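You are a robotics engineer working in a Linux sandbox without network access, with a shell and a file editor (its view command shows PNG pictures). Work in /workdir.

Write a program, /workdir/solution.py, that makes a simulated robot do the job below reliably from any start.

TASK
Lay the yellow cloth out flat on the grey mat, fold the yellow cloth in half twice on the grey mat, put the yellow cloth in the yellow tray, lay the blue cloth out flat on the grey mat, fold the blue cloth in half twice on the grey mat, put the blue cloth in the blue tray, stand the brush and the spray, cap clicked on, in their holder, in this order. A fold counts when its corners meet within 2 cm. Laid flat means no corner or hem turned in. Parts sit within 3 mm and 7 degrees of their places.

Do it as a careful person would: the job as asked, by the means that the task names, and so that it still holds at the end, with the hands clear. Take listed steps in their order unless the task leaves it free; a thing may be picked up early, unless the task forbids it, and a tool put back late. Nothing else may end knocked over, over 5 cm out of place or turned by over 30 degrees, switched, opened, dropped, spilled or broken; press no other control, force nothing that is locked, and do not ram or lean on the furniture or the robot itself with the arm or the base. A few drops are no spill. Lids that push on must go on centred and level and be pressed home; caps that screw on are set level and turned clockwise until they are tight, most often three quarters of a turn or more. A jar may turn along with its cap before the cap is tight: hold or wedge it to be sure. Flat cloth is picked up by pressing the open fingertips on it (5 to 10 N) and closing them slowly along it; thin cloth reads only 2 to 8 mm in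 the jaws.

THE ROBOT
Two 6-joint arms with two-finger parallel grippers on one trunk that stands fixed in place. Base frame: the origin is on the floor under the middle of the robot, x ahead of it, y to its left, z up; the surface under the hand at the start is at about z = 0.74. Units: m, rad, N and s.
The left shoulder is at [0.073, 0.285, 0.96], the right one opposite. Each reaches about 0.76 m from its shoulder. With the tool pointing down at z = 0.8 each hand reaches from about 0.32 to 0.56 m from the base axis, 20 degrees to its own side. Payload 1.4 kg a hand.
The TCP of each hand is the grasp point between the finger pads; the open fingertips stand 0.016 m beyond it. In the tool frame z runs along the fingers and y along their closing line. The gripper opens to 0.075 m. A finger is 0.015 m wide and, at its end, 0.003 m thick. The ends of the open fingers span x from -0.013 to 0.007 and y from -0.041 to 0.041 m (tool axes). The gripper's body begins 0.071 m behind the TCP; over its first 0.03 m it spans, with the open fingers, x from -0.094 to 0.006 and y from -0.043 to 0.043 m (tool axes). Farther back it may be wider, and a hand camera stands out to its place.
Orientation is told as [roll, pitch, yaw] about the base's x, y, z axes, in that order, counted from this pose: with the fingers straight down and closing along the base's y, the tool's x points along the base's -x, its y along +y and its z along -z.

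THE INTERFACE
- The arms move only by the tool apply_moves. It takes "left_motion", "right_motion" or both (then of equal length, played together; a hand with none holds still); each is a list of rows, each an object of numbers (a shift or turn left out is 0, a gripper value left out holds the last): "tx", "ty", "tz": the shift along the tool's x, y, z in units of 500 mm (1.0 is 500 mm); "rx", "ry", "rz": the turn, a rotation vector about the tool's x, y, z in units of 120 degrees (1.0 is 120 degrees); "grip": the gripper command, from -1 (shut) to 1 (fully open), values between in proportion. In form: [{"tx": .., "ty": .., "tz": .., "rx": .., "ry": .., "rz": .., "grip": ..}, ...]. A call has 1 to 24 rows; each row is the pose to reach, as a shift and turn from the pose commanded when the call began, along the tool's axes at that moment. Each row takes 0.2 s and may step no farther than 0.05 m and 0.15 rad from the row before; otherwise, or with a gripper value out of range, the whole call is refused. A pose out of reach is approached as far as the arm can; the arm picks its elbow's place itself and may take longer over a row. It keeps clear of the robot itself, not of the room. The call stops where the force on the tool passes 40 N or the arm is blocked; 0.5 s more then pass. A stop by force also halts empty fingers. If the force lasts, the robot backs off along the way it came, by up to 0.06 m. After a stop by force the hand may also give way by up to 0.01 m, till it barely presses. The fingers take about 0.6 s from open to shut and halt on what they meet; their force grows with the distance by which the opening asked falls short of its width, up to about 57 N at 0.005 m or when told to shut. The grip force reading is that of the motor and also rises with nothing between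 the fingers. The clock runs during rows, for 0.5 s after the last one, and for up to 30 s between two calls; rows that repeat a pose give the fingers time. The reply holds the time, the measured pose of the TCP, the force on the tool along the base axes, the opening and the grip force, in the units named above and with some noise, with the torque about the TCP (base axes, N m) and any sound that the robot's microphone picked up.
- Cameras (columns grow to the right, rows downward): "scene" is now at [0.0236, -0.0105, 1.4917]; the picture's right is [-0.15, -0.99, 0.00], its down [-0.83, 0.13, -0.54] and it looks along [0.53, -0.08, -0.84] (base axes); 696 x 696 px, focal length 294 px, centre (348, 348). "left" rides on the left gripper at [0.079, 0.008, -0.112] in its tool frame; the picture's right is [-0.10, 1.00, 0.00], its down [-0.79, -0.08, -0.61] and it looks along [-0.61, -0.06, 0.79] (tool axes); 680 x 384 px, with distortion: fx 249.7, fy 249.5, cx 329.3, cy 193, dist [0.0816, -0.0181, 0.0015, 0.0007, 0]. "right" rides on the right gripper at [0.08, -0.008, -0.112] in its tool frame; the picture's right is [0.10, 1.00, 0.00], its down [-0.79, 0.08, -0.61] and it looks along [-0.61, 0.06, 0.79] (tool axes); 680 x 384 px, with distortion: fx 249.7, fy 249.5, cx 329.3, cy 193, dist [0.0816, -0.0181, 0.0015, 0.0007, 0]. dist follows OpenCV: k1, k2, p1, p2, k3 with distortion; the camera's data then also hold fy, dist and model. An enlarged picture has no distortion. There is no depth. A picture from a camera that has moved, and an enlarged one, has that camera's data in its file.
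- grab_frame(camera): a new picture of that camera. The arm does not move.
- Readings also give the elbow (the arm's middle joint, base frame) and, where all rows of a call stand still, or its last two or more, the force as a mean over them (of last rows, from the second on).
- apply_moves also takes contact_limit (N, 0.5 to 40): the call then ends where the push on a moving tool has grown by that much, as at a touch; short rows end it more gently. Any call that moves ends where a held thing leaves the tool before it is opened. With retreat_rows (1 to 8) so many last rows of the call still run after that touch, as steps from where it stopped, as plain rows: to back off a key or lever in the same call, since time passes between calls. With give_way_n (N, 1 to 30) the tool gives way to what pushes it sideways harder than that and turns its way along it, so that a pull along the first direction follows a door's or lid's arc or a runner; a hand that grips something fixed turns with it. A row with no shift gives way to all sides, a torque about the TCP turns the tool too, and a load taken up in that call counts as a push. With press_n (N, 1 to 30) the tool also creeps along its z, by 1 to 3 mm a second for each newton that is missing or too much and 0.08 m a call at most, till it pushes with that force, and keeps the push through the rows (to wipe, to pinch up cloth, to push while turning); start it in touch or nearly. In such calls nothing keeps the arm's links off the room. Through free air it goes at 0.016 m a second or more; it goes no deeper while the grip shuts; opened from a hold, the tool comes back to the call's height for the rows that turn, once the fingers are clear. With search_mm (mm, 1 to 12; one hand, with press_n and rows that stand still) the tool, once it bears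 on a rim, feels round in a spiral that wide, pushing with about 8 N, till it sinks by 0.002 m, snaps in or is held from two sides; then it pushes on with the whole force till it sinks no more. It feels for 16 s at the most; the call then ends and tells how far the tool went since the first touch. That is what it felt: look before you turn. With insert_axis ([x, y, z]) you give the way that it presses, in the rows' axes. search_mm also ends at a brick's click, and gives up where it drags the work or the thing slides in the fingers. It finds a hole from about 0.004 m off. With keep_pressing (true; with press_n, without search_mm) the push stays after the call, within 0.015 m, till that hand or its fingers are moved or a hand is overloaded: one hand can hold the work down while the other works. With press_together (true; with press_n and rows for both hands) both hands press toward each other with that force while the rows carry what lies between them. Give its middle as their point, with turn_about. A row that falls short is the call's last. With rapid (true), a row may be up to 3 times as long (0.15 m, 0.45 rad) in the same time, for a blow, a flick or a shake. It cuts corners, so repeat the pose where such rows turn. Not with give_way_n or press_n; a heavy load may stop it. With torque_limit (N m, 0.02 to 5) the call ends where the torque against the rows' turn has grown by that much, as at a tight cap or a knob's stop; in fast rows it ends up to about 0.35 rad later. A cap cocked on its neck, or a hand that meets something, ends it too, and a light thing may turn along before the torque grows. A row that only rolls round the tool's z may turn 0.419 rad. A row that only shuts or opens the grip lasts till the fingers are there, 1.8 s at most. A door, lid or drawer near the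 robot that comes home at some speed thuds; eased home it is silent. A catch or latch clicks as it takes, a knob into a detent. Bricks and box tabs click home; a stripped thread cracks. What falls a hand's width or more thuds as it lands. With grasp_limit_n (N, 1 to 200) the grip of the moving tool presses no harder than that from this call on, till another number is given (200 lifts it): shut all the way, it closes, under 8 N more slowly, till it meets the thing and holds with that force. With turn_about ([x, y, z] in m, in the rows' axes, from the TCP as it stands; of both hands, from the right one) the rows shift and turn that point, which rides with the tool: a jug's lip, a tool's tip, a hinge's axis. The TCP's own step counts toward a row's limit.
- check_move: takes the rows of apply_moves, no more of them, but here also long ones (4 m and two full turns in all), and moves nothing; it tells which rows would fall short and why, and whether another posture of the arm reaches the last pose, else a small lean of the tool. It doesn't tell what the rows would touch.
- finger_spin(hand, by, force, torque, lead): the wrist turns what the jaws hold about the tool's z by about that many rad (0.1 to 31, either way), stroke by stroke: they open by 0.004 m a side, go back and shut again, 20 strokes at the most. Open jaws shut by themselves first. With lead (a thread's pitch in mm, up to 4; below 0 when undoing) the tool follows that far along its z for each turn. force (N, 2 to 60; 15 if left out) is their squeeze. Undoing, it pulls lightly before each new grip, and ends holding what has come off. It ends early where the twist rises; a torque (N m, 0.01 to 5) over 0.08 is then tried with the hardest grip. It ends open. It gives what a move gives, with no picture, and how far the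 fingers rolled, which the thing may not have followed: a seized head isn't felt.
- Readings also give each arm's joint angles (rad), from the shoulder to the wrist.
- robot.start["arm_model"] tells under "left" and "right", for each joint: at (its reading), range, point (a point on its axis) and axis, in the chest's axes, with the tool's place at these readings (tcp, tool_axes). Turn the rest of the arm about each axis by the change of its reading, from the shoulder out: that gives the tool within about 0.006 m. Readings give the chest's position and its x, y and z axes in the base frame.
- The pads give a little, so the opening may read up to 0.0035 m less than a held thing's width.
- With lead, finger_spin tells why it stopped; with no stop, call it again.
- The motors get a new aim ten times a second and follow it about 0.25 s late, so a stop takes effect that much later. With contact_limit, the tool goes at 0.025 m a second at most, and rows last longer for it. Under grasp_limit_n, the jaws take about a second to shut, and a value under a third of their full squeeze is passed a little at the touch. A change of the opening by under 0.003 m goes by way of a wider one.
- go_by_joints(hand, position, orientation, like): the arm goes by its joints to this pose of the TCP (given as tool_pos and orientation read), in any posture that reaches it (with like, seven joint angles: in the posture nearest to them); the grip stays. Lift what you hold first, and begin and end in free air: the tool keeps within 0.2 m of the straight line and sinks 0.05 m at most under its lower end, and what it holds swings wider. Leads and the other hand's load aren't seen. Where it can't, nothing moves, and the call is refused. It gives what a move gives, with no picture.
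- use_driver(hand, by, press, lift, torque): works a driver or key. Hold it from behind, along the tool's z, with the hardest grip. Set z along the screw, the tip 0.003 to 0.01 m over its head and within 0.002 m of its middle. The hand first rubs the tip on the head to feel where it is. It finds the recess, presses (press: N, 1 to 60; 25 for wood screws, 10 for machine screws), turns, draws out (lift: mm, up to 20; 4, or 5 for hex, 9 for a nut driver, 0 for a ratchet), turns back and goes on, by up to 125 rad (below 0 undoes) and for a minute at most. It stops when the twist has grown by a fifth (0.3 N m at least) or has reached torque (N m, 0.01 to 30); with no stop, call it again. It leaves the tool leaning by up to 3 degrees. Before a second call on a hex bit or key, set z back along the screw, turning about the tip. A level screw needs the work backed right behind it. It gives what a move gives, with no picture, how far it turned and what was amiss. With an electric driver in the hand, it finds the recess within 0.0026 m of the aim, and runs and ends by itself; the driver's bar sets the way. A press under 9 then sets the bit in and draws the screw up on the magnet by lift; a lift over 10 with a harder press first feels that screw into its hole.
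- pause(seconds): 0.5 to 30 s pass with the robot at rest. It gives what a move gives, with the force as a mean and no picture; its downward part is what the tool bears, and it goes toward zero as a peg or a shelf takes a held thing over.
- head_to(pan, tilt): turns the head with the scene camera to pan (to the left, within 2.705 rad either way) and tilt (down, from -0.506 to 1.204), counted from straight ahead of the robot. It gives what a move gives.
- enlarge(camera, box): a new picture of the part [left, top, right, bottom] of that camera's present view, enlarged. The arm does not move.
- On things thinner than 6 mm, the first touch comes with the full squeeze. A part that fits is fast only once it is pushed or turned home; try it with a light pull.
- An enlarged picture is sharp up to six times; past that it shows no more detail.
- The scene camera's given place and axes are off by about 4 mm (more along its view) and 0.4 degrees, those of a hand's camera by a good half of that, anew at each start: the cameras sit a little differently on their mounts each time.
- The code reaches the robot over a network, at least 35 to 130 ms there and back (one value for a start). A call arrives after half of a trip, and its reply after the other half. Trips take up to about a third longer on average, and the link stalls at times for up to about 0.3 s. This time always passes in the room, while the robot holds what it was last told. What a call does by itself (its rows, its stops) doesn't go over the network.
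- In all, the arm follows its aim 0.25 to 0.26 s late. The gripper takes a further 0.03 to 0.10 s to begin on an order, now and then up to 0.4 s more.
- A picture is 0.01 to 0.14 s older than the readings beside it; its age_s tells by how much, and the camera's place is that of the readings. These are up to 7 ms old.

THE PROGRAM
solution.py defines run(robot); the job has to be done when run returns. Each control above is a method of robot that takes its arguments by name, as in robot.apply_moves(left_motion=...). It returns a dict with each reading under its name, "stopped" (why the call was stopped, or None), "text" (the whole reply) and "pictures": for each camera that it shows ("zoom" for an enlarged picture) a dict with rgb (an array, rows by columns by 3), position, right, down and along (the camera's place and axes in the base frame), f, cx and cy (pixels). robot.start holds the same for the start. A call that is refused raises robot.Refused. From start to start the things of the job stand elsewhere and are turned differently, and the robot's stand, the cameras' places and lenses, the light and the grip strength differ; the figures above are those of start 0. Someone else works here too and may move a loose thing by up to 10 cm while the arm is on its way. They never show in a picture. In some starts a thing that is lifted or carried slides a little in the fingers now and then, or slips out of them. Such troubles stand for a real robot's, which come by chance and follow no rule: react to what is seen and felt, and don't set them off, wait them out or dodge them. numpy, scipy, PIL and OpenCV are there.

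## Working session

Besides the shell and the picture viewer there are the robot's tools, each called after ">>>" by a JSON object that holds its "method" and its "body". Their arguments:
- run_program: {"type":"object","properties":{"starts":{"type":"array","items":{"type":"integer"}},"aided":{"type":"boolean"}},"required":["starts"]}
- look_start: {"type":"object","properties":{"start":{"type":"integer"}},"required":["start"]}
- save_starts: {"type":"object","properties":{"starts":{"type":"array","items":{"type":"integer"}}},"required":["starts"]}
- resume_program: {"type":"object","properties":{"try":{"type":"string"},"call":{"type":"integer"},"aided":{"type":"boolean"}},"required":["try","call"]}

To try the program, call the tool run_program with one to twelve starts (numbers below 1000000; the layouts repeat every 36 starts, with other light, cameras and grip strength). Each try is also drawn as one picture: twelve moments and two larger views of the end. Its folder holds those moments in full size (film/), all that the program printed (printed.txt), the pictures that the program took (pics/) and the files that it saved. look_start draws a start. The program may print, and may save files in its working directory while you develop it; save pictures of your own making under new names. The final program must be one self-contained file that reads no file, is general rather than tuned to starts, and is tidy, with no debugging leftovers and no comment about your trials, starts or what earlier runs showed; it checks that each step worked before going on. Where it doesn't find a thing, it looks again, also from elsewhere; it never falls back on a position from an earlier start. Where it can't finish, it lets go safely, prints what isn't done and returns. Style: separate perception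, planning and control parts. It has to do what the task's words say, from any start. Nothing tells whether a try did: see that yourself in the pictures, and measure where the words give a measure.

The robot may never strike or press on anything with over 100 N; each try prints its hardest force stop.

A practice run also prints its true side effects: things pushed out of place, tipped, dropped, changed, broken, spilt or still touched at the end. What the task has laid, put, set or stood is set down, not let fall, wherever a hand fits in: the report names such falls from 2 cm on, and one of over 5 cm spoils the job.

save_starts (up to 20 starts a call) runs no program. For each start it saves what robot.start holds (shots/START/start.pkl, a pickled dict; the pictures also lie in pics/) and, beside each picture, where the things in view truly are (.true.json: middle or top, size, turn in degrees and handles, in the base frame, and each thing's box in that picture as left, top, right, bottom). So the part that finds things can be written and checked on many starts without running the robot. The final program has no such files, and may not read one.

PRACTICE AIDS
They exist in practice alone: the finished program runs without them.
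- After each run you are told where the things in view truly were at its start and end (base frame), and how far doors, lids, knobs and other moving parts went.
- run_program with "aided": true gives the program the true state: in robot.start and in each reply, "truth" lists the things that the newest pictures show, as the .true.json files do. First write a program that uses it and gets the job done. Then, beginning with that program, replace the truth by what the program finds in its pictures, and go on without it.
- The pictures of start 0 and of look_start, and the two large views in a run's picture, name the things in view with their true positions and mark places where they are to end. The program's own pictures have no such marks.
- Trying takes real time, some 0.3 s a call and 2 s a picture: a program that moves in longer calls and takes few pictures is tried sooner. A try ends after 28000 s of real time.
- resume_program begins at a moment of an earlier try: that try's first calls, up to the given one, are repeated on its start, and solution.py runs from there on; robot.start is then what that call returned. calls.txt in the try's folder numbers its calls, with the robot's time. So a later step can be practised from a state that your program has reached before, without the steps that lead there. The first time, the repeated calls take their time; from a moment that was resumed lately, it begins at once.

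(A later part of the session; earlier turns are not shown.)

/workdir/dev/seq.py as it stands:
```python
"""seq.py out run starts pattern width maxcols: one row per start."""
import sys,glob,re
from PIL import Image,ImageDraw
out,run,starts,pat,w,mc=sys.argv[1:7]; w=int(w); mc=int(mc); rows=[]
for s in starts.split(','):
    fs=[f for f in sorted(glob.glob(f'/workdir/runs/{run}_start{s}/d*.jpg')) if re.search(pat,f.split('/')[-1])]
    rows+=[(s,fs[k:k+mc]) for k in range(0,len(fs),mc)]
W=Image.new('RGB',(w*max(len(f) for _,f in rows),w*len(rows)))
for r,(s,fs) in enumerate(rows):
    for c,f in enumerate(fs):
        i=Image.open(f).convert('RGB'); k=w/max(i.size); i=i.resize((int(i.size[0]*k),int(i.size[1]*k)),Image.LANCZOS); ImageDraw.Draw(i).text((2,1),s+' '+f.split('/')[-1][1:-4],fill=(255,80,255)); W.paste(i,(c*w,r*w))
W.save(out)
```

>>> {"method": "run_program", "body": {"starts": [0,3,9,11,1,4,24,6,7,12,15,2], "aided": true}}

```text
start 0: the program ran to its end; ended at 223 s after 177 calls; force stops 0; side effects: none; picture: runs/019_start0/film.png
truly, at the start (base frame, m): yellow cloth middle [0.34, 0.263, 0.753]; grey mat top [0.433, 0.01, 0.74], turned -90.0 degrees; yellow tray top [0.573, 0.282, 0.744], turned -90.0 degrees; blue cloth middle [0.4, -0.291, 0.752]; blue tray top [0.573, -0.262, 0.744], turned -90.0 degrees; screen spray middle [0.371, -0.538, 0.786], turned -27.0 degrees; dust brush middle [0.495, -0.501, 0.787], turned 123.0 degrees; spray cap middle [0.325, -0.314, 0.754], turned 64.0 degrees; parcel box right front ear middle [0.297, -0.701, 0.741], turned to -0.0 degrees (shut 90.0, open 0.0); parcel box inner wall middle [0.418, -0.648, 0.741], turned to -0.0 degrees (shut 90.0, open 0.0); mended phone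 middle [0.468, -0.565, 0.748], turned -174.0 degrees; parcel box wall top middle [0.418, -0.675, 0.741], turned to -0.0 degrees (shut 90.0, open 0.0); parcel box front wall middle [0.418, -0.703, 0.741], turned to -0.0 degrees (shut 90.0, open 0.0); parcel box right side middle [0.297, -0.793, 0.741], turned to 0.0 degrees (shut 90.0, open 0.0); parcel box middle [0.418, -0.793, 0.741], turned -180.0 degrees
truly, at the end (base frame, m): yellow cloth middle [0.421, 0.007, 0.743]; grey mat top [0.433, 0.01, 0.74], turned -90.0 degrees; yellow tray top [0.573, 0.282, 0.744], turned -90.0 degrees; blue cloth middle [0.4, -0.291, 0.752]; blue tray top [0.573, -0.262, 0.744], turned -90.0 degrees; screen spray middle [0.371, -0.538, 0.786], turned -27.0 degrees; dust brush middle [0.495, -0.501, 0.787], turned 123.0 degrees; spray cap middle [0.325, -0.314, 0.754], turned 64.0 degrees
truly, parts that move: parcel box right front ear turns from 90 (shut) to 0 (open) degrees: -0 at the start, -0 to -0 on the way, -0 at the end; parcel box inner wall turns from 90 (shut) to 0 (open) degrees: -0 at the start, -0 to -0 on the way, -0 at the end; parcel box wall top turns from 90 (shut) to 0 (open) degrees: -0 at the start, -0 to -0 on the way, -0 at the end; parcel box front wall turns from 90 (shut) to 0 (open) degrees: -0 at the start, -0 to -0 on the way, -0 at the end; parcel box right side turns from 90 (shut) to 0 (open) degrees: 0 at the start, 0 to 0 on the way, 0 at the end

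start 3: the program ran to its end; ended at 227 s after 184 calls; force stops 0; side effects: none; picture: runs/019_start3/film.png
truly, at the start (base frame, m): yellow cloth middle [0.404, 0.347, 0.754]; grey mat top [0.483, 0.11, 0.74], turned -90.0 degrees; yellow tray top [0.623, 0.382, 0.744], turned -90.0 degrees; blue cloth middle [0.45, -0.191, 0.752]; blue tray top [0.623, -0.162, 0.744], turned -90.0 degrees; screen spray middle [0.376, -0.452, 0.786], turned -82.0 degrees; dust brush middle [0.409, -0.398, 0.787], turned 11.0 degrees; spray cap middle [0.383, -0.248, 0.754], turned -114.0 degrees; parcel box right front ear middle [0.347, -0.601, 0.741], turned to -0.0 degrees (shut 90.0, open 0.0); parcel box inner wall middle [0.468, -0.548, 0.741], turned to -0.0 degrees (shut 90.0, open 0.0); parcel box wall top middle [0.468, -0.575, 0.741], turned to -0.0 degrees (shut 90.0, open 0.0); parcel box right side middle [0.347, -0.693, 0.741], turned to 0.0 degrees (shut 90.0, open 0.0); parcel box front wall middle [0.468, -0.603, 0.741], turned to -0.0 degrees (shut 90.0, open 0.0); mended phone middle [0.518, -0.465, 0.748], turned -174.0 degrees; parcel box middle [0.468, -0.693, 0.741], turned -180.0 degrees; parcel box right back ear middle [0.348, -0.784, 0.741], turned to 0.0 degrees (shut 90.0, open 0.0)
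truly, at the end (base frame, m): yellow cloth middle [0.462, 0.1, 0.743]; grey mat top [0.483, 0.11, 0.74], turned -90.0 degrees; yellow tray top [0.623, 0.382, 0.744], turned -90.0 degrees; blue cloth middle [0.45, -0.191, 0.752]; blue tray top [0.623, -0.162, 0.744], turned -90.0 degrees; screen spray middle [0.376, -0.452, 0.786], turned -82.0 degrees; dust brush middle [0.409, -0.398, 0.787], turned 11.0 degrees; spray cap middle [0.383, -0.248, 0.754], turned -114.0 degrees
truly, parts that move: parcel box right front ear turns from 90 (shut) to 0 (open) degrees: -0 at the start, -0 to -0 on the way, -0 at the end; parcel box inner wall turns from 90 (shut) to 0 (open) degrees: -0 at the start, -0 to -0 on the way, -0 at the end; parcel box wall top turns from 90 (shut) to 0 (open) degrees: -0 at the start, -0 to -0 on the way, -0 at the end; parcel box right side turns from 90 (shut) to 0 (open) degrees: 0 at the start, 0 to 0 on the way, 0 at the end; parcel box front wall turns from 90 (shut) to 0 (open) degrees: -0 at the start, -0 to -0 on the way, -0 at the end; parcel box right back ear turns from 90 (shut) to 0 (open) degrees: 0 at the start, 0 to 0 on the way, 0 at the end

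start 9: the program ran to its end; ended at 222 s after 189 calls; force stops 0; side effects: none; picture: runs/019_start9/film.png
truly, at the start (base frame, m): yellow cloth middle [0.396, 0.314, 0.754]; grey mat top [0.483, 0.06, 0.74], turned -90.0 degrees; blue cloth middle [0.45, -0.241, 0.752]; blue tray top [0.623, -0.212, 0.744], turned -90.0 degrees; screen spray middle [0.323, -0.362, 0.786], turned -135.0 degrees; dust brush middle [0.319, -0.449, 0.787], turned -48.0 degrees; spray cap middle [0.448, -0.456, 0.754], turned -175.0 degrees; parcel box right front ear middle [0.347, -0.651, 0.741], turned to -0.0 degrees (shut 90.0, open 0.0); parcel box inner wall middle [0.468, -0.598, 0.741], turned to -0.0 degrees (shut 90.0, open 0.0); parcel box wall top middle [0.468, -0.625, 0.741], turned to -0.0 degrees (shut 90.0, open 0.0); parcel box right side middle [0.347, -0.743, 0.741], turned to 0.0 degrees (shut 90.0, open 0.0); parcel box front wall middle [0.468, -0.653, 0.741], turned to -0.0 degrees (shut 90.0, open 0.0); mended phone middle [0.518, -0.515, 0.748], turned -174.0 degrees; parcel box middle [0.468, -0.743, 0.741], turned -180.0 degrees; parcel box right back ear middle [0.348, -0.834, 0.741], turned to 0.0 degrees (shut 90.0, open 0.0); parcel box left front ear middle [0.589, -0.651, 0.741], turned to -0.0 degrees (shut 90.0, open 0.0)
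truly, at the end (base frame, m): yellow cloth middle [0.437, 0.023, 0.744]; grey mat top [0.483, 0.06, 0.74], turned -90.0 degrees; yellow tray top [0.623, 0.332, 0.744], turned -90.0 degrees; blue cloth middle [0.45, -0.241, 0.752]; blue tray top [0.623, -0.212, 0.744], turned -90.0 degrees; screen spray middle [0.323, -0.362, 0.786], turned -135.0 degrees; dust brush middle [0.319, -0.449, 0.787], turned -48.0 degrees; spray cap middle [0.448, -0.456, 0.754], turned -175.0 degrees
truly, parts that move: parcel box right front ear turns from 90 (shut) to 0 (open) degrees: -0 at the start, -0 to -0 on the way, -0 at the end; parcel box inner wall turns from 90 (shut) to 0 (open) degrees: -0 at the start, -0 to -0 on the way, -0 at the end; parcel box wall top turns from 90 (shut) to 0 (open) degrees: -0 at the start, -0 to -0 on the way, -0 at the end; parcel box right side turns from 90 (shut) to 0 (open) degrees: 0 at the start, 0 to 0 on the way, 0 at the end; parcel box front wall turns from 90 (shut) to 0 (open) degrees: -0 at the start, -0 to -0 on the way, -0 at the end; parcel box right back ear turns from 90 (shut) to 0 (open) degrees: 0 at the start, 0 to 0 on the way, 0 at the end; parcel box left front ear turns from 90 (shut) to 0 (open) degrees: -0 at the start, -0 to -0 on the way, -0 at the end

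start 11: the program ran to its end; ended at 236 s after 195 calls; force stops 0; side effects: none; picture: runs/019_start11/film.png
truly, at the start (base frame, m): yellow cloth middle [0.358, 0.431, 0.753]; grey mat top [0.433, 0.11, 0.74], turned -90.0 degrees; yellow tray top [0.573, 0.382, 0.744], turned -90.0 degrees; blue cloth middle [0.344, -0.177, 0.753]; blue tray top [0.573, -0.162, 0.744], turned -90.0 degrees; screen spray middle [0.352, -0.371, 0.786], turned 140.0 degrees; dust brush middle [0.293, -0.205, 0.787], turned 115.0 degrees; spray cap middle [0.338, -0.309, 0.754], turned -1.0 degrees; parcel box right front ear middle [0.297, -0.601, 0.741], turned to -0.0 degrees (shut 90.0, open 0.0); parcel box inner wall middle [0.418, -0.548, 0.741], turned to -0.0 degrees (shut 90.0, open 0.0); parcel box wall top middle [0.418, -0.575, 0.741], turned to -0.0 degrees (shut 90.0, open 0.0); mended phone middle [0.468, -0.465, 0.748], turned -174.0 degrees; parcel box front wall middle [0.418, -0.603, 0.741], turned to -0.0 degrees (shut 90.0, open 0.0); parcel box right side middle [0.297, -0.693, 0.741], turned to 0.0 degrees (shut 90.0, open 0.0); parcel box middle [0.418, -0.693, 0.741], turned -180.0 degrees; parcel box left front ear middle [0.539, -0.601, 0.741], turned to -0.0 degrees (shut 90.0, open 0.0)
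truly, at the end (base frame, m): yellow cloth middle [0.435, 0.088, 0.743]; grey mat top [0.433, 0.11, 0.74], turned -90.0 degrees; yellow tray top [0.573, 0.382, 0.744], turned -90.0 degrees; blue cloth middle [0.344, -0.177, 0.753]; blue tray top [0.573, -0.162, 0.744], turned -90.0 degrees; screen spray middle [0.352, -0.371, 0.786], turned 140.0 degrees; dust brush middle [0.293, -0.205, 0.787], turned 115.0 degrees; spray cap middle [0.338, -0.309, 0.754], turned -1.0 degrees; mended phone middle [0.468, -0.465, 0.748], turned -174.0 degrees
truly, parts that move: parcel box right front ear turns from 90 (shut) to 0 (open) degrees: -0 at the start, -0 to -0 on the way, -0 at the end; parcel box inner wall turns from 90 (shut) to 0 (open) degrees: -0 at the start, -0 to -0 on the way, -0 at the end; parcel box wall top turns from 90 (shut) to 0 (open) degrees: -0 at the start, -0 to -0 on the way, -0 at the end; parcel box front wall turns from 90 (shut) to 0 (open) degrees: -0 at the start, -0 to -0 on the way, -0 at the end; parcel box right side turns from 90 (shut) to 0 (open) degrees: 0 at the start, 0 to 0 on the way, 0 at the end; parcel box left front ear turns from 90 (shut) to 0 (open) degrees: -0 at the start, -0 to -0 on the way, -0 at the end

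start 1: the program ran to its end; ended at 224 s after 181 calls; force stops 0; side effects: none; picture: runs/019_start1/film.png
truly, at the start (base frame, m): yellow cloth middle [0.356, 0.372, 0.754]; grey mat top [0.433, 0.11, 0.74], turned -90.0 degrees; yellow tray top [0.573, 0.382, 0.744], turned -90.0 degrees; blue cloth middle [0.362, -0.206, 0.753]; blue tray top [0.573, -0.162, 0.744], turned -90.0 degrees; screen spray middle [0.288, -0.233, 0.786], turned -154.0 degrees; dust brush middle [0.314, -0.306, 0.787], turned 88.0 degrees; spray cap middle [0.364, -0.388, 0.754], turned 134.0 degrees; blue tray middle [0.573, -0.162, 0.75], turned -90.0 degrees; yellow tray middle [0.573, 0.382, 0.75], turned -90.0 degrees
truly, at the end (base frame, m): yellow cloth middle [0.356, 0.372, 0.754]; grey mat top [0.433, 0.11, 0.74], turned -90.0 degrees; yellow tray top [0.573, 0.382, 0.744], turned -90.0 degrees; blue cloth middle [0.409, 0.089, 0.742]; blue tray top [0.573, -0.162, 0.744], turned -90.0 degrees; screen spray middle [0.288, -0.233, 0.786], turned -154.0 degrees; dust brush middle [0.314, -0.306, 0.787], turned 88.0 degrees; spray cap middle [0.364, -0.388, 0.754], turned 134.0 degrees; mended phone middle [0.468, -0.465, 0.748], turned -174.0 degrees
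truly, parts that move: parcel box inner wall turns from 90 (shut) to 0 (open) degrees: -0 at the start, -0 to -0 on the way, -0 at the end; parcel box wall top turns from 90 (shut) to 0 (open) degrees: -0 at the start, -0 to -0 on the way, -0 at the end; parcel box front wall turns from 90 (shut) to 0 (open) degrees: -0 at the start, -0 to -0 on the way, -0 at the end; parcel box right front ear turns from 90 (shut) to 0 (open) degrees: -0 at the start, -0 to -0 on the way, -0 at the end

start 4: the program ran to its end; ended at 248 s after 205 calls; force stops 0; side effects: none; picture: runs/019_start4/film.png
truly, at the start (base frame, m): yellow cloth middle [0.454, 0.262, 0.754]; grey mat top [0.533, -0.04, 0.74], turned -90.0 degrees; yellow tray top [0.673, 0.232, 0.744], turned -90.0 degrees; blue cloth middle [0.45, -0.328, 0.751]; blue tray top [0.673, -0.312, 0.744], turned -90.0 degrees; screen spray middle [0.432, -0.619, 0.786], turned -109.0 degrees; dust brush middle [0.378, -0.438, 0.787], turned 124.0 degrees; spray cap middle [0.496, -0.549, 0.754], turned 158.0 degrees; parcel box right front ear middle [0.397, -0.751, 0.741], turned to -0.0 degrees (shut 90.0, open 0.0)
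truly, at the end (base frame, m): yellow cloth middle [0.454, 0.262, 0.754]; grey mat top [0.533, -0.04, 0.74], turned -90.0 degrees; yellow tray top [0.673, 0.232, 0.744], turned -90.0 degrees; blue cloth middle [0.452, -0.006, 0.747]; blue tray top [0.673, -0.312, 0.744], turned -90.0 degrees; screen spray middle [0.432, -0.619, 0.786], turned -109.0 degrees; dust brush middle [0.378, -0.438, 0.787], turned 124.0 degrees; spray cap middle [0.496, -0.549, 0.754], turned 158.0 degrees
truly, parts that move: parcel box right front ear turns from 90 (shut) to 0 (open) degrees: -0 at the start, -0 to -0 on the way, -0 at the end; parcel box inner wall turns from 90 (shut) to 0 (open) degrees: -0 at the start, -0 to -0 on the way, -0 at the end; parcel box wall top turns from 90 (shut) to 0 (open) degrees: -0 at the start, -0 to -0 on the way, -0 at the end

start 24: the program ran to its end; ended at 81 s after 65 calls; force stops 0; side effects: cl blue is still touched; picture: runs/019_start24/film.png
truly, at the start (base frame, m): yellow cloth middle [0.45, 0.224, 0.755]; grey mat top [0.533, 0.01, 0.74], turned -90.0 degrees; yellow tray top [0.673, 0.282, 0.744], turned -90.0 degrees; blue cloth middle [0.45, -0.288, 0.755]; blue tray top [0.673, -0.262, 0.744], turned -90.0 degrees; screen spray middle [0.379, -0.437, 0.786], turned -156.0 degrees; dust brush middle [0.366, -0.503, 0.787], turned -14.0 degrees; spray cap middle [0.494, -0.502, 0.754], turned -59.0 degrees; parcel box right front ear middle [0.397, -0.701, 0.741], turned to -0.0 degrees (shut 90.0, open 0.0); parcel box inner wall middle [0.518, -0.648, 0.741], turned to -0.0 degrees (shut 90.0, open 0.0); parcel box right side middle [0.397, -0.793, 0.741], turned to 0.0 degrees (shut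 90.0, open 0.0); parcel box wall top middle [0.518, -0.675, 0.741], turned to -0.0 degrees (shut 90.0, open 0.0); mended phone middle [0.568, -0.565, 0.748], turned -174.0 degrees
truly, at the end (base frame, m): yellow cloth middle [0.45, 0.225, 0.755]; grey mat top [0.533, 0.01, 0.74], turned -90.0 degrees; yellow tray top [0.673, 0.282, 0.744], turned -90.0 degrees; blue cloth middle [0.481, 0.069, 0.749]; blue tray top [0.673, -0.262, 0.744], turned -90.0 degrees; screen spray middle [0.379, -0.437, 0.786], turned -156.0 degrees; dust brush middle [0.366, -0.503, 0.787], turned -14.0 degrees; spray cap middle [0.494, -0.502, 0.754], turned -59.0 degrees; yellow tray middle [0.673, 0.282, 0.75], turned -90.0 degrees; blue tray middle [0.673, -0.262, 0.75], turned -90.0 degrees
truly, parts that move: parcel box right front ear turns from 90 (shut) to 0 (open) degrees: -0 at the start, -0 to -0 on the way, -0 at the end; parcel box inner wall turns from 90 (shut) to 0 (open) degrees: -0 at the start, -0 to -0 on the way, -0 at the end; parcel box right side turns from 90 (shut) to 0 (open) degrees: 0 at the start, 0 to 0 on the way, 0 at the end; parcel box wall top turns from 90 (shut) to 0 (open) degrees: -0 at the start, -0 to -0 on the way, -0 at the end; parcel box front wall turns from 90 (shut) to 0 (open) degrees: -0 at the start, -0 to -0 on the way, -0 at the end

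start 6: the program ran to its end; ended at 222 s after 183 calls; force stops 0; side effects: none; picture: runs/019_start6/film.png
truly, at the start (base frame, m): yellow cloth middle [0.398, 0.229, 0.755]; grey mat top [0.483, 0.01, 0.74], turned -90.0 degrees; blue cloth middle [0.39, -0.273, 0.752]; blue tray top [0.623, -0.262, 0.744], turned -90.0 degrees; screen spray middle [0.327, -0.4, 0.786], turned -65.0 degrees; dust brush middle [0.405, -0.441, 0.787], turned -131.0 degrees; spray cap middle [0.411, -0.517, 0.754], turned -166.0 degrees; parcel box right front ear middle [0.347, -0.701, 0.741], turned to -0.0 degrees (shut 90.0, open 0.0); parcel box inner wall middle [0.468, -0.648, 0.741], turned to -0.0 degrees (shut 90.0, open 0.0); parcel box wall top middle [0.468, -0.675, 0.741], turned to -0.0 degrees (shut 90.0, open 0.0); mended phone middle [0.518, -0.565, 0.748], turned -174.0 degrees; parcel box right side middle [0.347, -0.793, 0.741], turned to 0.0 degrees (shut 90.0, open 0.0); parcel box front wall middle [0.468, -0.703, 0.741], turned to -0.0 degrees (shut 90.0, open 0.0); parcel box middle [0.468, -0.793, 0.741], turned -180.0 degrees
truly, at the end (base frame, m): yellow cloth middle [0.485, 0.007, 0.747]; grey mat top [0.483, 0.01, 0.74], turned -90.0 degrees; yellow tray top [0.623, 0.282, 0.744], turned -90.0 degrees; blue cloth middle [0.39, -0.273, 0.752]; blue tray top [0.623, -0.262, 0.744], turned -90.0 degrees; screen spray middle [0.327, -0.4, 0.786], turned -65.0 degrees; dust brush middle [0.405, -0.441, 0.787], turned -131.0 degrees; spray cap middle [0.411, -0.517, 0.754], turned -166.0 degrees
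truly, parts that move: parcel box right front ear turns from 90 (shut) to 0 (open) degrees: -0 at the start, -0 to -0 on the way, -0 at the end; parcel box inner wall turns from 90 (shut) to 0 (open) degrees: -0 at the start, -0 to -0 on the way, -0 at the end; parcel box wall top turns from 90 (shut) to 0 (open) degrees: -0 at the start, -0 to -0 on the way, -0 at the end; parcel box right side turns from 90 (shut) to 0 (open) degrees: 0 at the start, 0 to 0 on the way, 0 at the end; parcel box front wall turns from 90 (shut) to 0 (open) degrees: -0 at the start, -0 to -0 on the way, -0 at the end

start 7: the program ran to its end; ended at 68 s after 60 calls; force stops 1, the hardest at 40 N; side effects: none; picture: runs/019_start7/film.png
truly, at the start (base frame, m): yellow cloth middle [0.4, 0.226, 0.753]; grey mat top [0.483, 0.01, 0.74], turned -90.0 degrees; yellow tray top [0.623, 0.282, 0.744], turned -90.0 degrees; blue cloth middle [0.42, -0.241, 0.754]; blue tray top [0.623, -0.262, 0.744], turned -90.0 degrees; screen spray middle [0.304, -0.49, 0.786], turned -147.0 degrees; dust brush middle [0.342, -0.387, 0.787], turned -176.0 degrees; spray cap middle [0.377, -0.452, 0.754], turned 79.0 degrees; blue tray middle [0.623, -0.262, 0.75], turned -90.0 degrees
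truly, at the end (base frame, m): yellow cloth middle [0.399, 0.224, 0.753]; grey mat top [0.483, 0.01, 0.74], turned -90.0 degrees; yellow tray top [0.623, 0.282, 0.744], turned -90.0 degrees; blue cloth middle [0.42, -0.241, 0.754]; blue tray top [0.623, -0.262, 0.744], turned -90.0 degrees; screen spray middle [0.304, -0.49, 0.786], turned -147.0 degrees; dust brush middle [0.342, -0.387, 0.787], turned -176.0 degrees; spray cap middle [0.377, -0.452, 0.754], turned 79.0 degrees; yellow tray middle [0.623, 0.282, 0.75], turned -90.0 degrees; blue tray middle [0.623, -0.262, 0.75], turned -90.0 degrees

start 12: the program ran to its end; ended at 310 s after 260 calls; force stops 0; side effects: none; picture: runs/019_start12/film.png
truly, at the start (base frame, m): yellow cloth middle [0.353, 0.289, 0.754]; grey mat top [0.433, 0.06, 0.74], turned -90.0 degrees; yellow tray top [0.573, 0.332, 0.744], turned -90.0 degrees; blue cloth middle [0.369, -0.241, 0.755]; blue tray top [0.573, -0.212, 0.744], turned -90.0 degrees; screen spray middle [0.317, -0.435, 0.786], turned 21.0 degrees; dust brush middle [0.304, -0.31, 0.787], turned 169.0 degrees; spray cap middle [0.384, -0.343, 0.754], turned -131.0 degrees; blue tray middle [0.573, -0.212, 0.75], turned -90.0 degrees
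truly, at the end (base frame, m): yellow cloth middle [0.595, 0.275, 0.756]; grey mat top [0.433, 0.06, 0.74], turned -90.0 degrees; yellow tray top [0.573, 0.332, 0.744], turned -90.0 degrees; blue cloth middle [0.369, -0.241, 0.755]; blue tray top [0.573, -0.212, 0.744], turned -90.0 degrees; screen spray middle [0.317, -0.435, 0.786], turned 21.0 degrees; dust brush middle [0.304, -0.31, 0.787], turned 169.0 degrees; spray cap middle [0.384, -0.343, 0.754], turned -131.0 degrees; mended phone middle [0.468, -0.515, 0.748], turned -174.0 degrees

start 15: the program ran to its end; ended at 241 s after 197 calls; force stops 0; side effects: none; picture: runs/019_start15/film.png
truly, at the start (base frame, m): yellow cloth middle [0.421, 0.478, 0.754]; grey mat top [0.483, 0.16, 0.74], turned -90.0 degrees; yellow tray top [0.623, 0.432, 0.744], turned -90.0 degrees; blue cloth middle [0.45, -0.141, 0.752]; blue tray top [0.623, -0.112, 0.744], turned -90.0 degrees; screen spray middle [0.365, -0.236, 0.786], turned 67.0 degrees; dust brush middle [0.363, -0.338, 0.787], turned 53.0 degrees; spray cap middle [0.307, -0.26, 0.754], turned 34.0 degrees; parcel box right front ear middle [0.347, -0.551, 0.741], turned to -0.0 degrees (shut 90.0, open 0.0); parcel box inner wall middle [0.468, -0.498, 0.741], turned to -0.0 degrees (shut 90.0, open 0.0); parcel box right side middle [0.347, -0.643, 0.741], turned to 0.0 degrees (shut 90.0, open 0.0); parcel box wall top middle [0.468, -0.525, 0.741], turned to -0.0 degrees (shut 90.0, open 0.0); parcel box front wall middle [0.468, -0.553, 0.741], turned to -0.0 degrees (shut 90.0, open 0.0); mended phone middle [0.518, -0.415, 0.748], turned -174.0 degrees; parcel box middle [0.468, -0.643, 0.741], turned -180.0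 degrees; parcel box right back ear middle [0.348, -0.734, 0.741], turned to 0.0 degrees (shut 90.0, open 0.0)
truly, at the end (base frame, m): yellow cloth middle [0.433, 0.093, 0.745]; grey mat top [0.483, 0.16, 0.74], turned -90.0 degrees; yellow tray top [0.623, 0.432, 0.744], turned -90.0 degrees; blue cloth middle [0.45, -0.141, 0.752]; blue tray top [0.623, -0.112, 0.744], turned -90.0 degrees; screen spray middle [0.365, -0.236, 0.786], turned 67.0 degrees; dust brush middle [0.363, -0.338, 0.787], turned 53.0 degrees; spray cap middle [0.307, -0.26, 0.754], turned 34.0 degrees; mended phone middle [0.518, -0.415, 0.748], turned -174.0 degrees
truly, parts that move: parcel box right front ear turns from 90 (shut) to 0 (open) degrees: -0 at the start, -0 to -0 on the way, -0 at the end; parcel box inner wall turns from 90 (shut) to 0 (open) degrees: -0 at the start, -0 to -0 on the way, -0 at the end; parcel box right side turns from 90 (shut) to 0 (open) degrees: 0 at the start, 0 to 0 on the way, 0 at the end; parcel box wall top turns from 90 (shut) to 0 (open) degrees: -0 at the start, -0 to -0 on the way, -0 at the end; parcel box front wall turns from 90 (shut) to 0 (open) degrees: -0 at the start, -0 to -0 on the way, -0 at the end; parcel box right back ear turns from 90 (shut) to 0 (open) degrees: 0 at the start, 0 to 0 on the way, 0 at the end

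start 2: the program ran to its end; ended at 99 s after 81 calls; force stops 0; side effects: none; picture: runs/019_start2/film.png
truly, at the start (base frame, m): yellow cloth middle [0.459, 0.367, 0.754]; grey mat top [0.533, 0.11, 0.74], turned -90.0 degrees; yellow tray top [0.673, 0.382, 0.744], turned -90.0 degrees; blue cloth middle [0.456, -0.201, 0.755]; blue tray top [0.673, -0.162, 0.744], turned -90.0 degrees; screen spray middle [0.468, -0.334, 0.786], turned -16.0 degrees; dust brush middle [0.409, -0.401, 0.787], turned -177.0 degrees; spray cap middle [0.392, -0.275, 0.754], turned 106.0 degrees; blue tray middle [0.673, -0.162, 0.75], turned -90.0 degrees
truly, at the end (base frame, m): yellow cloth middle [0.512, 0.08, 0.744]; grey mat top [0.533, 0.11, 0.74], turned -90.0 degrees; yellow tray top [0.673, 0.382, 0.744], turned -90.0 degrees; blue cloth middle [0.456, -0.201, 0.755]; blue tray top [0.673, -0.162, 0.744], turned -90.0 degrees; screen spray middle [0.468, -0.334, 0.786], turned -16.0 degrees; dust brush middle [0.409, -0.401, 0.787], turned -177.0 degrees; spray cap middle [0.392, -0.275, 0.754], turned 106.0 degrees; blue tray middle [0.673, -0.162, 0.75], turned -90.0 degrees; yellow tray middle [0.673, 0.382, 0.75], turned -90.0 degrees
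```

```bash
cd /workdir; for d in runs/019_*; do echo $d; grep -E "RES|Error|Failed|   !|no plan|fold|stow" $d/log.txt | grep -v "left the tool" | cut -c1-170; done; grep -c MISSED runs/019_*/log.txt | tr '\n' ' '; python3 dev/seq.py /tmp/s.png 019 0,3,9,11,1,4,6,12,15,2 '(dragged|laid)' 200 8
```

```text
runs/019_start0
RES yellow tail 0.016 sweep 0.028 top 0.024 way -1 area 614 469 before 10/0.0 6/1.0 1/1.0 15/0.0 after 8/0.0 6/0.6 0/1.0 9/0.6 hem 7 w [1.4, 1.8]
RES yellow tail 0.021 sweep 0.018 top 0.035 way 1 area 469 485 before 0/1.0 9/0.6 8/0.0 6/0.6 after 2/0.9 8/0.5 5/0.9 7/0.8 hem 5 w [1.7, 1.8]
RES yellow tail 0.021 sweep 0.028 top 0.029 way -1 area 485 519 before 5/0.9 7/0.8 2/0.9 8/0.5 after 1/0.8 7/0.9 2/1.0 4/0.9 hem 2 w [1.6, 1.9]
RES yellow tail 0.011 sweep 0.018 top 0.019 way 1 area 519 556 before 2/1.0 4/0.9 1/0.8 7/0.9 after 8/0.0 7/0.5 4/0.8 4/1.0 hem 6 w [2.3, 2.1]
RES yellow tail 0.016 sweep 0.018 top 0.024 way -1 area 556 571 before 4/0.8 4/1.0 8/0.0 7/0.5 after 4/0.0 2/1.0 2/0.9 7/0.9 hem 16 w [2.3, 2.0]
runs/019_start1
RES blue tail 0.011 sweep 0.028 top 0.019 way 1 area 596 574 before 12/0.8 18/0.0 1/1.0 5/0.4 after 10/1.0 21/0.0 1/1.0 7/0.0 hem 23 w [1.4, 2.4]
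RES blue tail 0.011 sweep 0.018 top 0.019 way -1 area 574 615 before 1/1.0 7/0.0 10/1.0 21/0.0 after 1/1.0 9/0.7 4/1.0 4/1.0 hem 6 w [1.9, 2.3]
RES blue tail 0.011 sweep 0.028 top 0.019 way -1 area 615 532 before 1/1.0 9/0.7 4/1.0 4/1.0 after 4/1.0 13/0.0 3/1.0 2/1.0 hem 5 w [2.0, 3.0]
RES blue tail 0.021 sweep 0.018 top 0.029 way 1 area 532 562 before 3/1.0 2/1.0 4/1.0 13/0.0 after 11/0.0 5/1.0 3/1.0 1/0.8 hem 16 w [1.2, 2.7]
RES blue tail 0.011 sweep 0.028 top 0.019 way -1 area 562 549 before 3/1.0 1/0.8 11/0.0 5/1.0 after 1/0.8 11/0.9 5/0.9 4/0.7 hem 10 w [2.3, 2.2]
runs/019_start11
RES yellow tail 0.011 sweep 0.028 top 0.019 way -1 area 611 580 before 16/0.0 2/1.0 0/1.0 18/0.0 after 11/0.0 1/1.0 1/1.0 13/0.0 hem 8 w [1.6, 1.8]
RES yellow tail 0.021 sweep 0.018 top 0.029 way 1 area 290 444 before 9/0.4 32/0.0 111/0.0 12/0.0 after 16/0.0 0/0.0 15/0.0 16/0.0 hem 21 w [1.8, 1.8]
RES yellow tail 0.016 sweep 0.028 top 0.03 way -1 area 444 536 before 15/0.0 16/0.0 16/0.0 0/0.0 after 2/0.9 23/0.0 0/0.9 3/0.8 hem 11 w [2.1, 1.8]
   ! 190 apply_moves right hand out of reach, approached as far as the arm can row 10 (row 10: the arm can't take that pose from this posture; short by 0.004 m and 0.0 ra
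RES yellow tail 0.016 sweep 0.028 top 0.03 way 1 area 536 581 before 0/0.9 3/0.8 2/0.9 23/0.0 after 3/0.8 1/1.0 4/1.0 14/0.0 hem 7 w [2.0, 1.6]
runs/019_start12
RES yellow tail 0.016 sweep 0.018 top 0.03 way -1 area 618 590 before 15/0.0 1/1.0 0/0.9 8/0.5 after 10/0.3 7/0.6 1/1.0 7/0.6 hem 10 w [1.6, 0.0]
RES yellow tail 0.016 sweep 0.018 top 0.03 way 1 area 590 533 before 1/1.0 7/0.6 10/0.3 7/0.6 after 5/1.0 12/1.0 10/0.0 10/0.6 hem 6 w [1.9, 1.9]
RES yellow tail 0.016 sweep 0.018 top 0.024 way 1 area 533 581 before 5/1.0 12/1.0 10/0.0 10/0.6 after 1/0.9 0/0.9 4/0.8 10/0.6 hem 10 w [2.0, 2.1]
RES yellow tail 0.021 sweep 0.018 top 0.035 way -1 area 581 614 before 4/0.8 10/0.6 1/0.9 0/0.9 after 14/0.0 2/0.8 1/0.8 1/1.0 hem 11 w [1.7, 1.6]
carry fold1 0.022 0.027 4 {'left': ([0.433, 0.15], -91, 0.1), 'right': ([0.431, -0.078], 89, 0.1)}
   ! 174 apply_moves left hand out of reach, approached as far as the arm can row 7 (row 7: the arm would meet the other arm; short by 0.014 m and 0.07 rad) []
fold1 area 198 len [238.  88. 266.  73.] cgap [ 1.  2. 14.  3.] hgap [ 5. 10.  7.  3.] [([0.47, -0.133], np.float32(0.78)), ([0.534, -0.089], np.float32(0.39))] [#186 t=2
   ! 211 apply_moves right hand out of reach, approached as far as the arm can row 1 (row 1: the arm can't take that pose from this posture; short by 0.0 m and 0.052 rad)
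fold2 [1. 0.]
carry fold2 0.022 0.027 4 {'left': ([0.332, 0.069], -51, 0.1), 'right': ([0.471, -0.103], -51, 0.1)}
fold2 area 152 len [ 65. 251.  57. 261.] cgap [12.  4.  0. 12.] hgap [10.  2.  8.  4.] [([0.483, 0.237], np.float32(0.25)), ([0.434, 0.245], np.float32(0.13)), ([0.414, -
stow (0, 0.03, 0.04, 0) True
carry stow 0.022 0.027 4 {'left': ([0.458, 0.218], -50, 0.1)}
runs/019_start15
   ! 58 apply_moves left hand out of reach, approached as far as the arm can row 9 (row 9: the arm can't take that pose from this posture; short by 0.003 m and 0.0 rad) [
RES yellow tail 0.021 sweep 0.028 top 0.035 way 1 area 484 386 before 1/1.0 14/0.6 1/1.0 17/0.0 after 3/1.0 33/0.0 33/0.0 3/1.0 hem 90 w [1.8, 2.0]
RES yellow tail 0.016 sweep 0.018 top 0.024 way -1 area 492 429 before 0/0.5 10/0.0 5/0.9 16/0.0 after 5/0.0 14/0.5 12/0.0 12/0.0 hem 12 w [2.0, 1.6]
RES yellow tail 0.016 sweep 0.028 top 0.03 way -1 area 429 432 before 12/0.0 5/0.0 12/0.0 14/0.5 after 22/0.0 8/0.0 11/0.0 8/0.6 hem 23 w [1.7, 2.3]
runs/019_start2
RES yellow tail 0.021 sweep 0.028 top 0.029 way -1 area 582 522 before 15/0.0 6/1.0 2/1.0 50/0.0 after 16/0.0 4/0.9 0/1.0 16/0.0 hem 7 w [1.9, 1.7]
   ! 81 apply_moves right hand out of reach, approached as far as the arm can row 12 (row 12: the arm would meet the other arm; short by 0.004 m and 0.0 rad) []
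    if via is None or s.m.travel(ways(via + [ends]), openings={h: p.opening for h, p in P.items()}): raise Failed('approach')
<run_path>.Failed: approach
runs/019_start24
   ! 64 apply_moves right hand out of reach, approached as far as the arm can row 4 (row 4: the arm would meet the robot's body; short by 0.009 m and 0.017 rad) []
runs/019_start3
   ! 55 apply_moves left hand out of reach, approached as far as the arm can row 4 (row 4: the arm is stretched; short by 0.011 m and 0.0 rad) []
RES yellow tail 0.011 sweep 0.018 top 0.025 way -1 area 584 631 before 9/0.9 7/1.0 1/1.0 15/0.0 after 4/0.9 2/1.0 0/0.9 12/0.4 hem 5 w [1.9, 1.9]
RES yellow tail 0.016 sweep 0.018 top 0.024 way 1 area 631 604 before 0/0.9 12/0.4 4/0.9 2/1.0 after 5/0.9 6/0.7 4/1.0 3/1.0 hem 4 w None
RES yellow tail 0.011 sweep 0.018 top 0.019 way -1 area 604 548 before 4/1.0 3/1.0 5/0.9 6/0.7 after 5/0.3 5/1.0 2/1.0 5/0.9 hem 5 w [1.7, 1.7]
   ! 154 apply_moves left hand out of reach, approached as far as the arm can row 6 (row 6: the arm can't take that pose from this posture; short by 0.003 m and 0.0 rad) 
RES yellow tail 0.021 sweep 0.028 top 0.029 way 1 area 548 523 before 2/1.0 5/0.9 5/0.3 5/1.0 after 12/0.9 9/0.0 4/0.9 5/1.0 hem 12 w [2.0, 2.7]
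RES yellow tail 0.021 sweep 0.018 top 0.035 way -1 area 523 555 before 4/0.9 5/1.0 12/0.9 9/0.0 after 2/0.9 12/1.0 4/0.9 6/0.9 hem 6 w [2.2, 1.7]
runs/019_start4
RES blue tail 0.011 sweep 0.028 top 0.019 way -1 area 595 532 before 0/0.7 8/0.0 26/0.0 31/0.0 after 1/1.0 16/0.0 13/0.0 2/1.0 hem 11 w [1.9, 2.0]
RES blue tail 0.021 sweep 0.018 top 0.029 way -1 area 532 444 before 1/1.0 16/0.0 13/0.0 2/1.0 after 7/0.0 11/0.0 13/0.0 2/1.0 hem 23 w [1.6, 2.3]
RES blue tail 0.021 sweep 0.028 top 0.029 way -1 area 444 356 before 7/0.0 11/0.0 13/0.0 2/1.0 after 5/0.8 0/0.7 9/0.0 17/0.0 hem 11 w [2.1, 1.8]
RES blue tail 0.021 sweep 0.018 top 0.029 way -1 area 356 257 before 5/0.8 0/0.7 9/0.0 17/0.0 after 7/0.5 3/0.0 0/0.5 3/1.0 hem 23 w [2.6, 2.6]
RES blue tail 0.021 sweep 0.028 top 0.029 way -1 area 257 297 before 7/0.5 3/0.0 0/0.5 3/1.0 after 2/0.6 2/0.9 15/0.0 8/1.0 hem 10 w [2.2, 3.4]
RES blue tail 0.016 sweep 0.028 top 0.03 way -1 area 297 302 before 2/0.6 2/0.9 15/0.0 8/1.0 after 7/0.0 4/0.3 13/0.0 9/1.0 hem 9 w [1.8, 3.1]
runs/019_start6
RES yellow tail 0.011 sweep 0.018 top 0.019 way -1 area 614 560 before 16/0.0 3/1.0 1/1.0 19/0.0 after 17/0.0 6/1.0 1/1.0 17/0.0 hem 18 w [1.8, 1.9]
RES yellow tail 0.021 sweep 0.028 top 0.029 way -1 area 560 500 before 17/0.0 6/1.0 1/1.0 17/0.0 after 0/0.0 2/0.0 2/1.0 14/0.0 hem 5 w [1.9, 2.1]
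RES yellow tail 0.021 sweep 0.018 top 0.029 way 1 area 500 560 before 2/1.0 14/0.0 0/0.0 2/0.0 after 3/0.9 10/0.0 14/0.0 6/1.0 hem 9 w [1.4, 1.5]
RES yellow tail 0.021 sweep 0.018 top 0.029 way 1 area 560 570 before 3/0.9 10/0.0 14/0.0 6/1.0 after 3/0.0 9/0.0 17/0.0 5/1.0 hem 22 w [1.5, 1.6]
RES yellow tail 0.016 sweep 0.018 top 0.03 way 1 area 570 436 before 3/0.0 9/0.0 17/0.0 5/1.0 after 1/0.0 12/0.0 17/0.0 20/0.0 hem 19 w [2.2, 1.7]
runs/019_start7
   ! 55 apply_moves left hand out of reach, approached as far as the arm can row 7 (row 7: the arm can't take that pose from this posture; short by 0.004 m and 0.0 rad) [
   ! 60 apply_moves stopped in row 9 (left hand): the force on the tool passed its limit at 40 N (the readings are from after the stop); the commanded pose is now the mea
    if via is None or s.m.travel(ways(via + [ends]), openings={h: p.opening for h, p in P.items()}): raise Failed('approach')
<run_path>.Failed: approach
runs/019_start9
   ! 55 apply_moves left hand out of reach, approached as far as the arm can row 10 (row 10: the arm is stretched; short by 0.004 m and 0.0 rad) []
   ! 66 apply_moves left hand out of reach, approached as far as the arm can row 4 (row 4: the arm would meet the other arm; short by 0.023 m and 0.07 rad) []
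   ! 67 apply_moves right hand out of reach, approached as far as the arm can row 1 (row 1: the arm would meet the other arm; short by 0.011 m and 0.052 rad) []
RES yellow tail 0.011 sweep 0.028 top 0.019 way -1 area 575 493 before 6/1.0 19/0.0 18/0.0 16/0.0 after 13/0.0 3/0.9 16/0.0 4/0.9 hem 11 w [1.8, 1.9]
RES yellow tail 0.016 sweep 0.028 top 0.03 way -1 area 493 425 before 13/0.0 3/0.9 16/0.0 4/0.9 after 11/0.0 2/0.9 20/0.0 6/1.0 hem 10 w [2.1, 1.9]
RES yellow tail 0.011 sweep 0.028 top 0.019 way -1 area 425 444 before 11/0.0 2/0.9 20/0.0 6/1.0 after 11/0.0 5/0.8 28/0.0 6/1.0 hem 21 w [2.9, 2.6]
RES yellow tail 0.011 sweep 0.018 top 0.025 way -1 area 444 405 before 11/0.0 5/0.8 28/0.0 6/1.0 after 11/0.0 14/0.7 19/0.0 9/1.0 hem 14 w [3.7, 2.7]
RES yellow tail 0.021 sweep 0.028 top 0.035 way -1 area 405 420 before 11/0.0 14/0.7 19/0.0 9/1.0 after 1/0.0 5/1.0 21/0.0 8/1.0 hem 8 w [1.7, 1.9]
runs/019_start0/log.txt:0 runs/019_start1/log.txt:0 runs/019_start11/log.txt:0 runs/019_start12/log.txt:1 runs/019_start15/log.txt:1 runs/019_start2/log.txt:0 runs/019_start24/log.txt:0 runs/019_start3/log.txt:3 runs/019_start4/log.txt:0 runs/019_start6/log.txt:0 runs/019_start7/log.txt:0 runs/019_start9/log.txt:1 
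```

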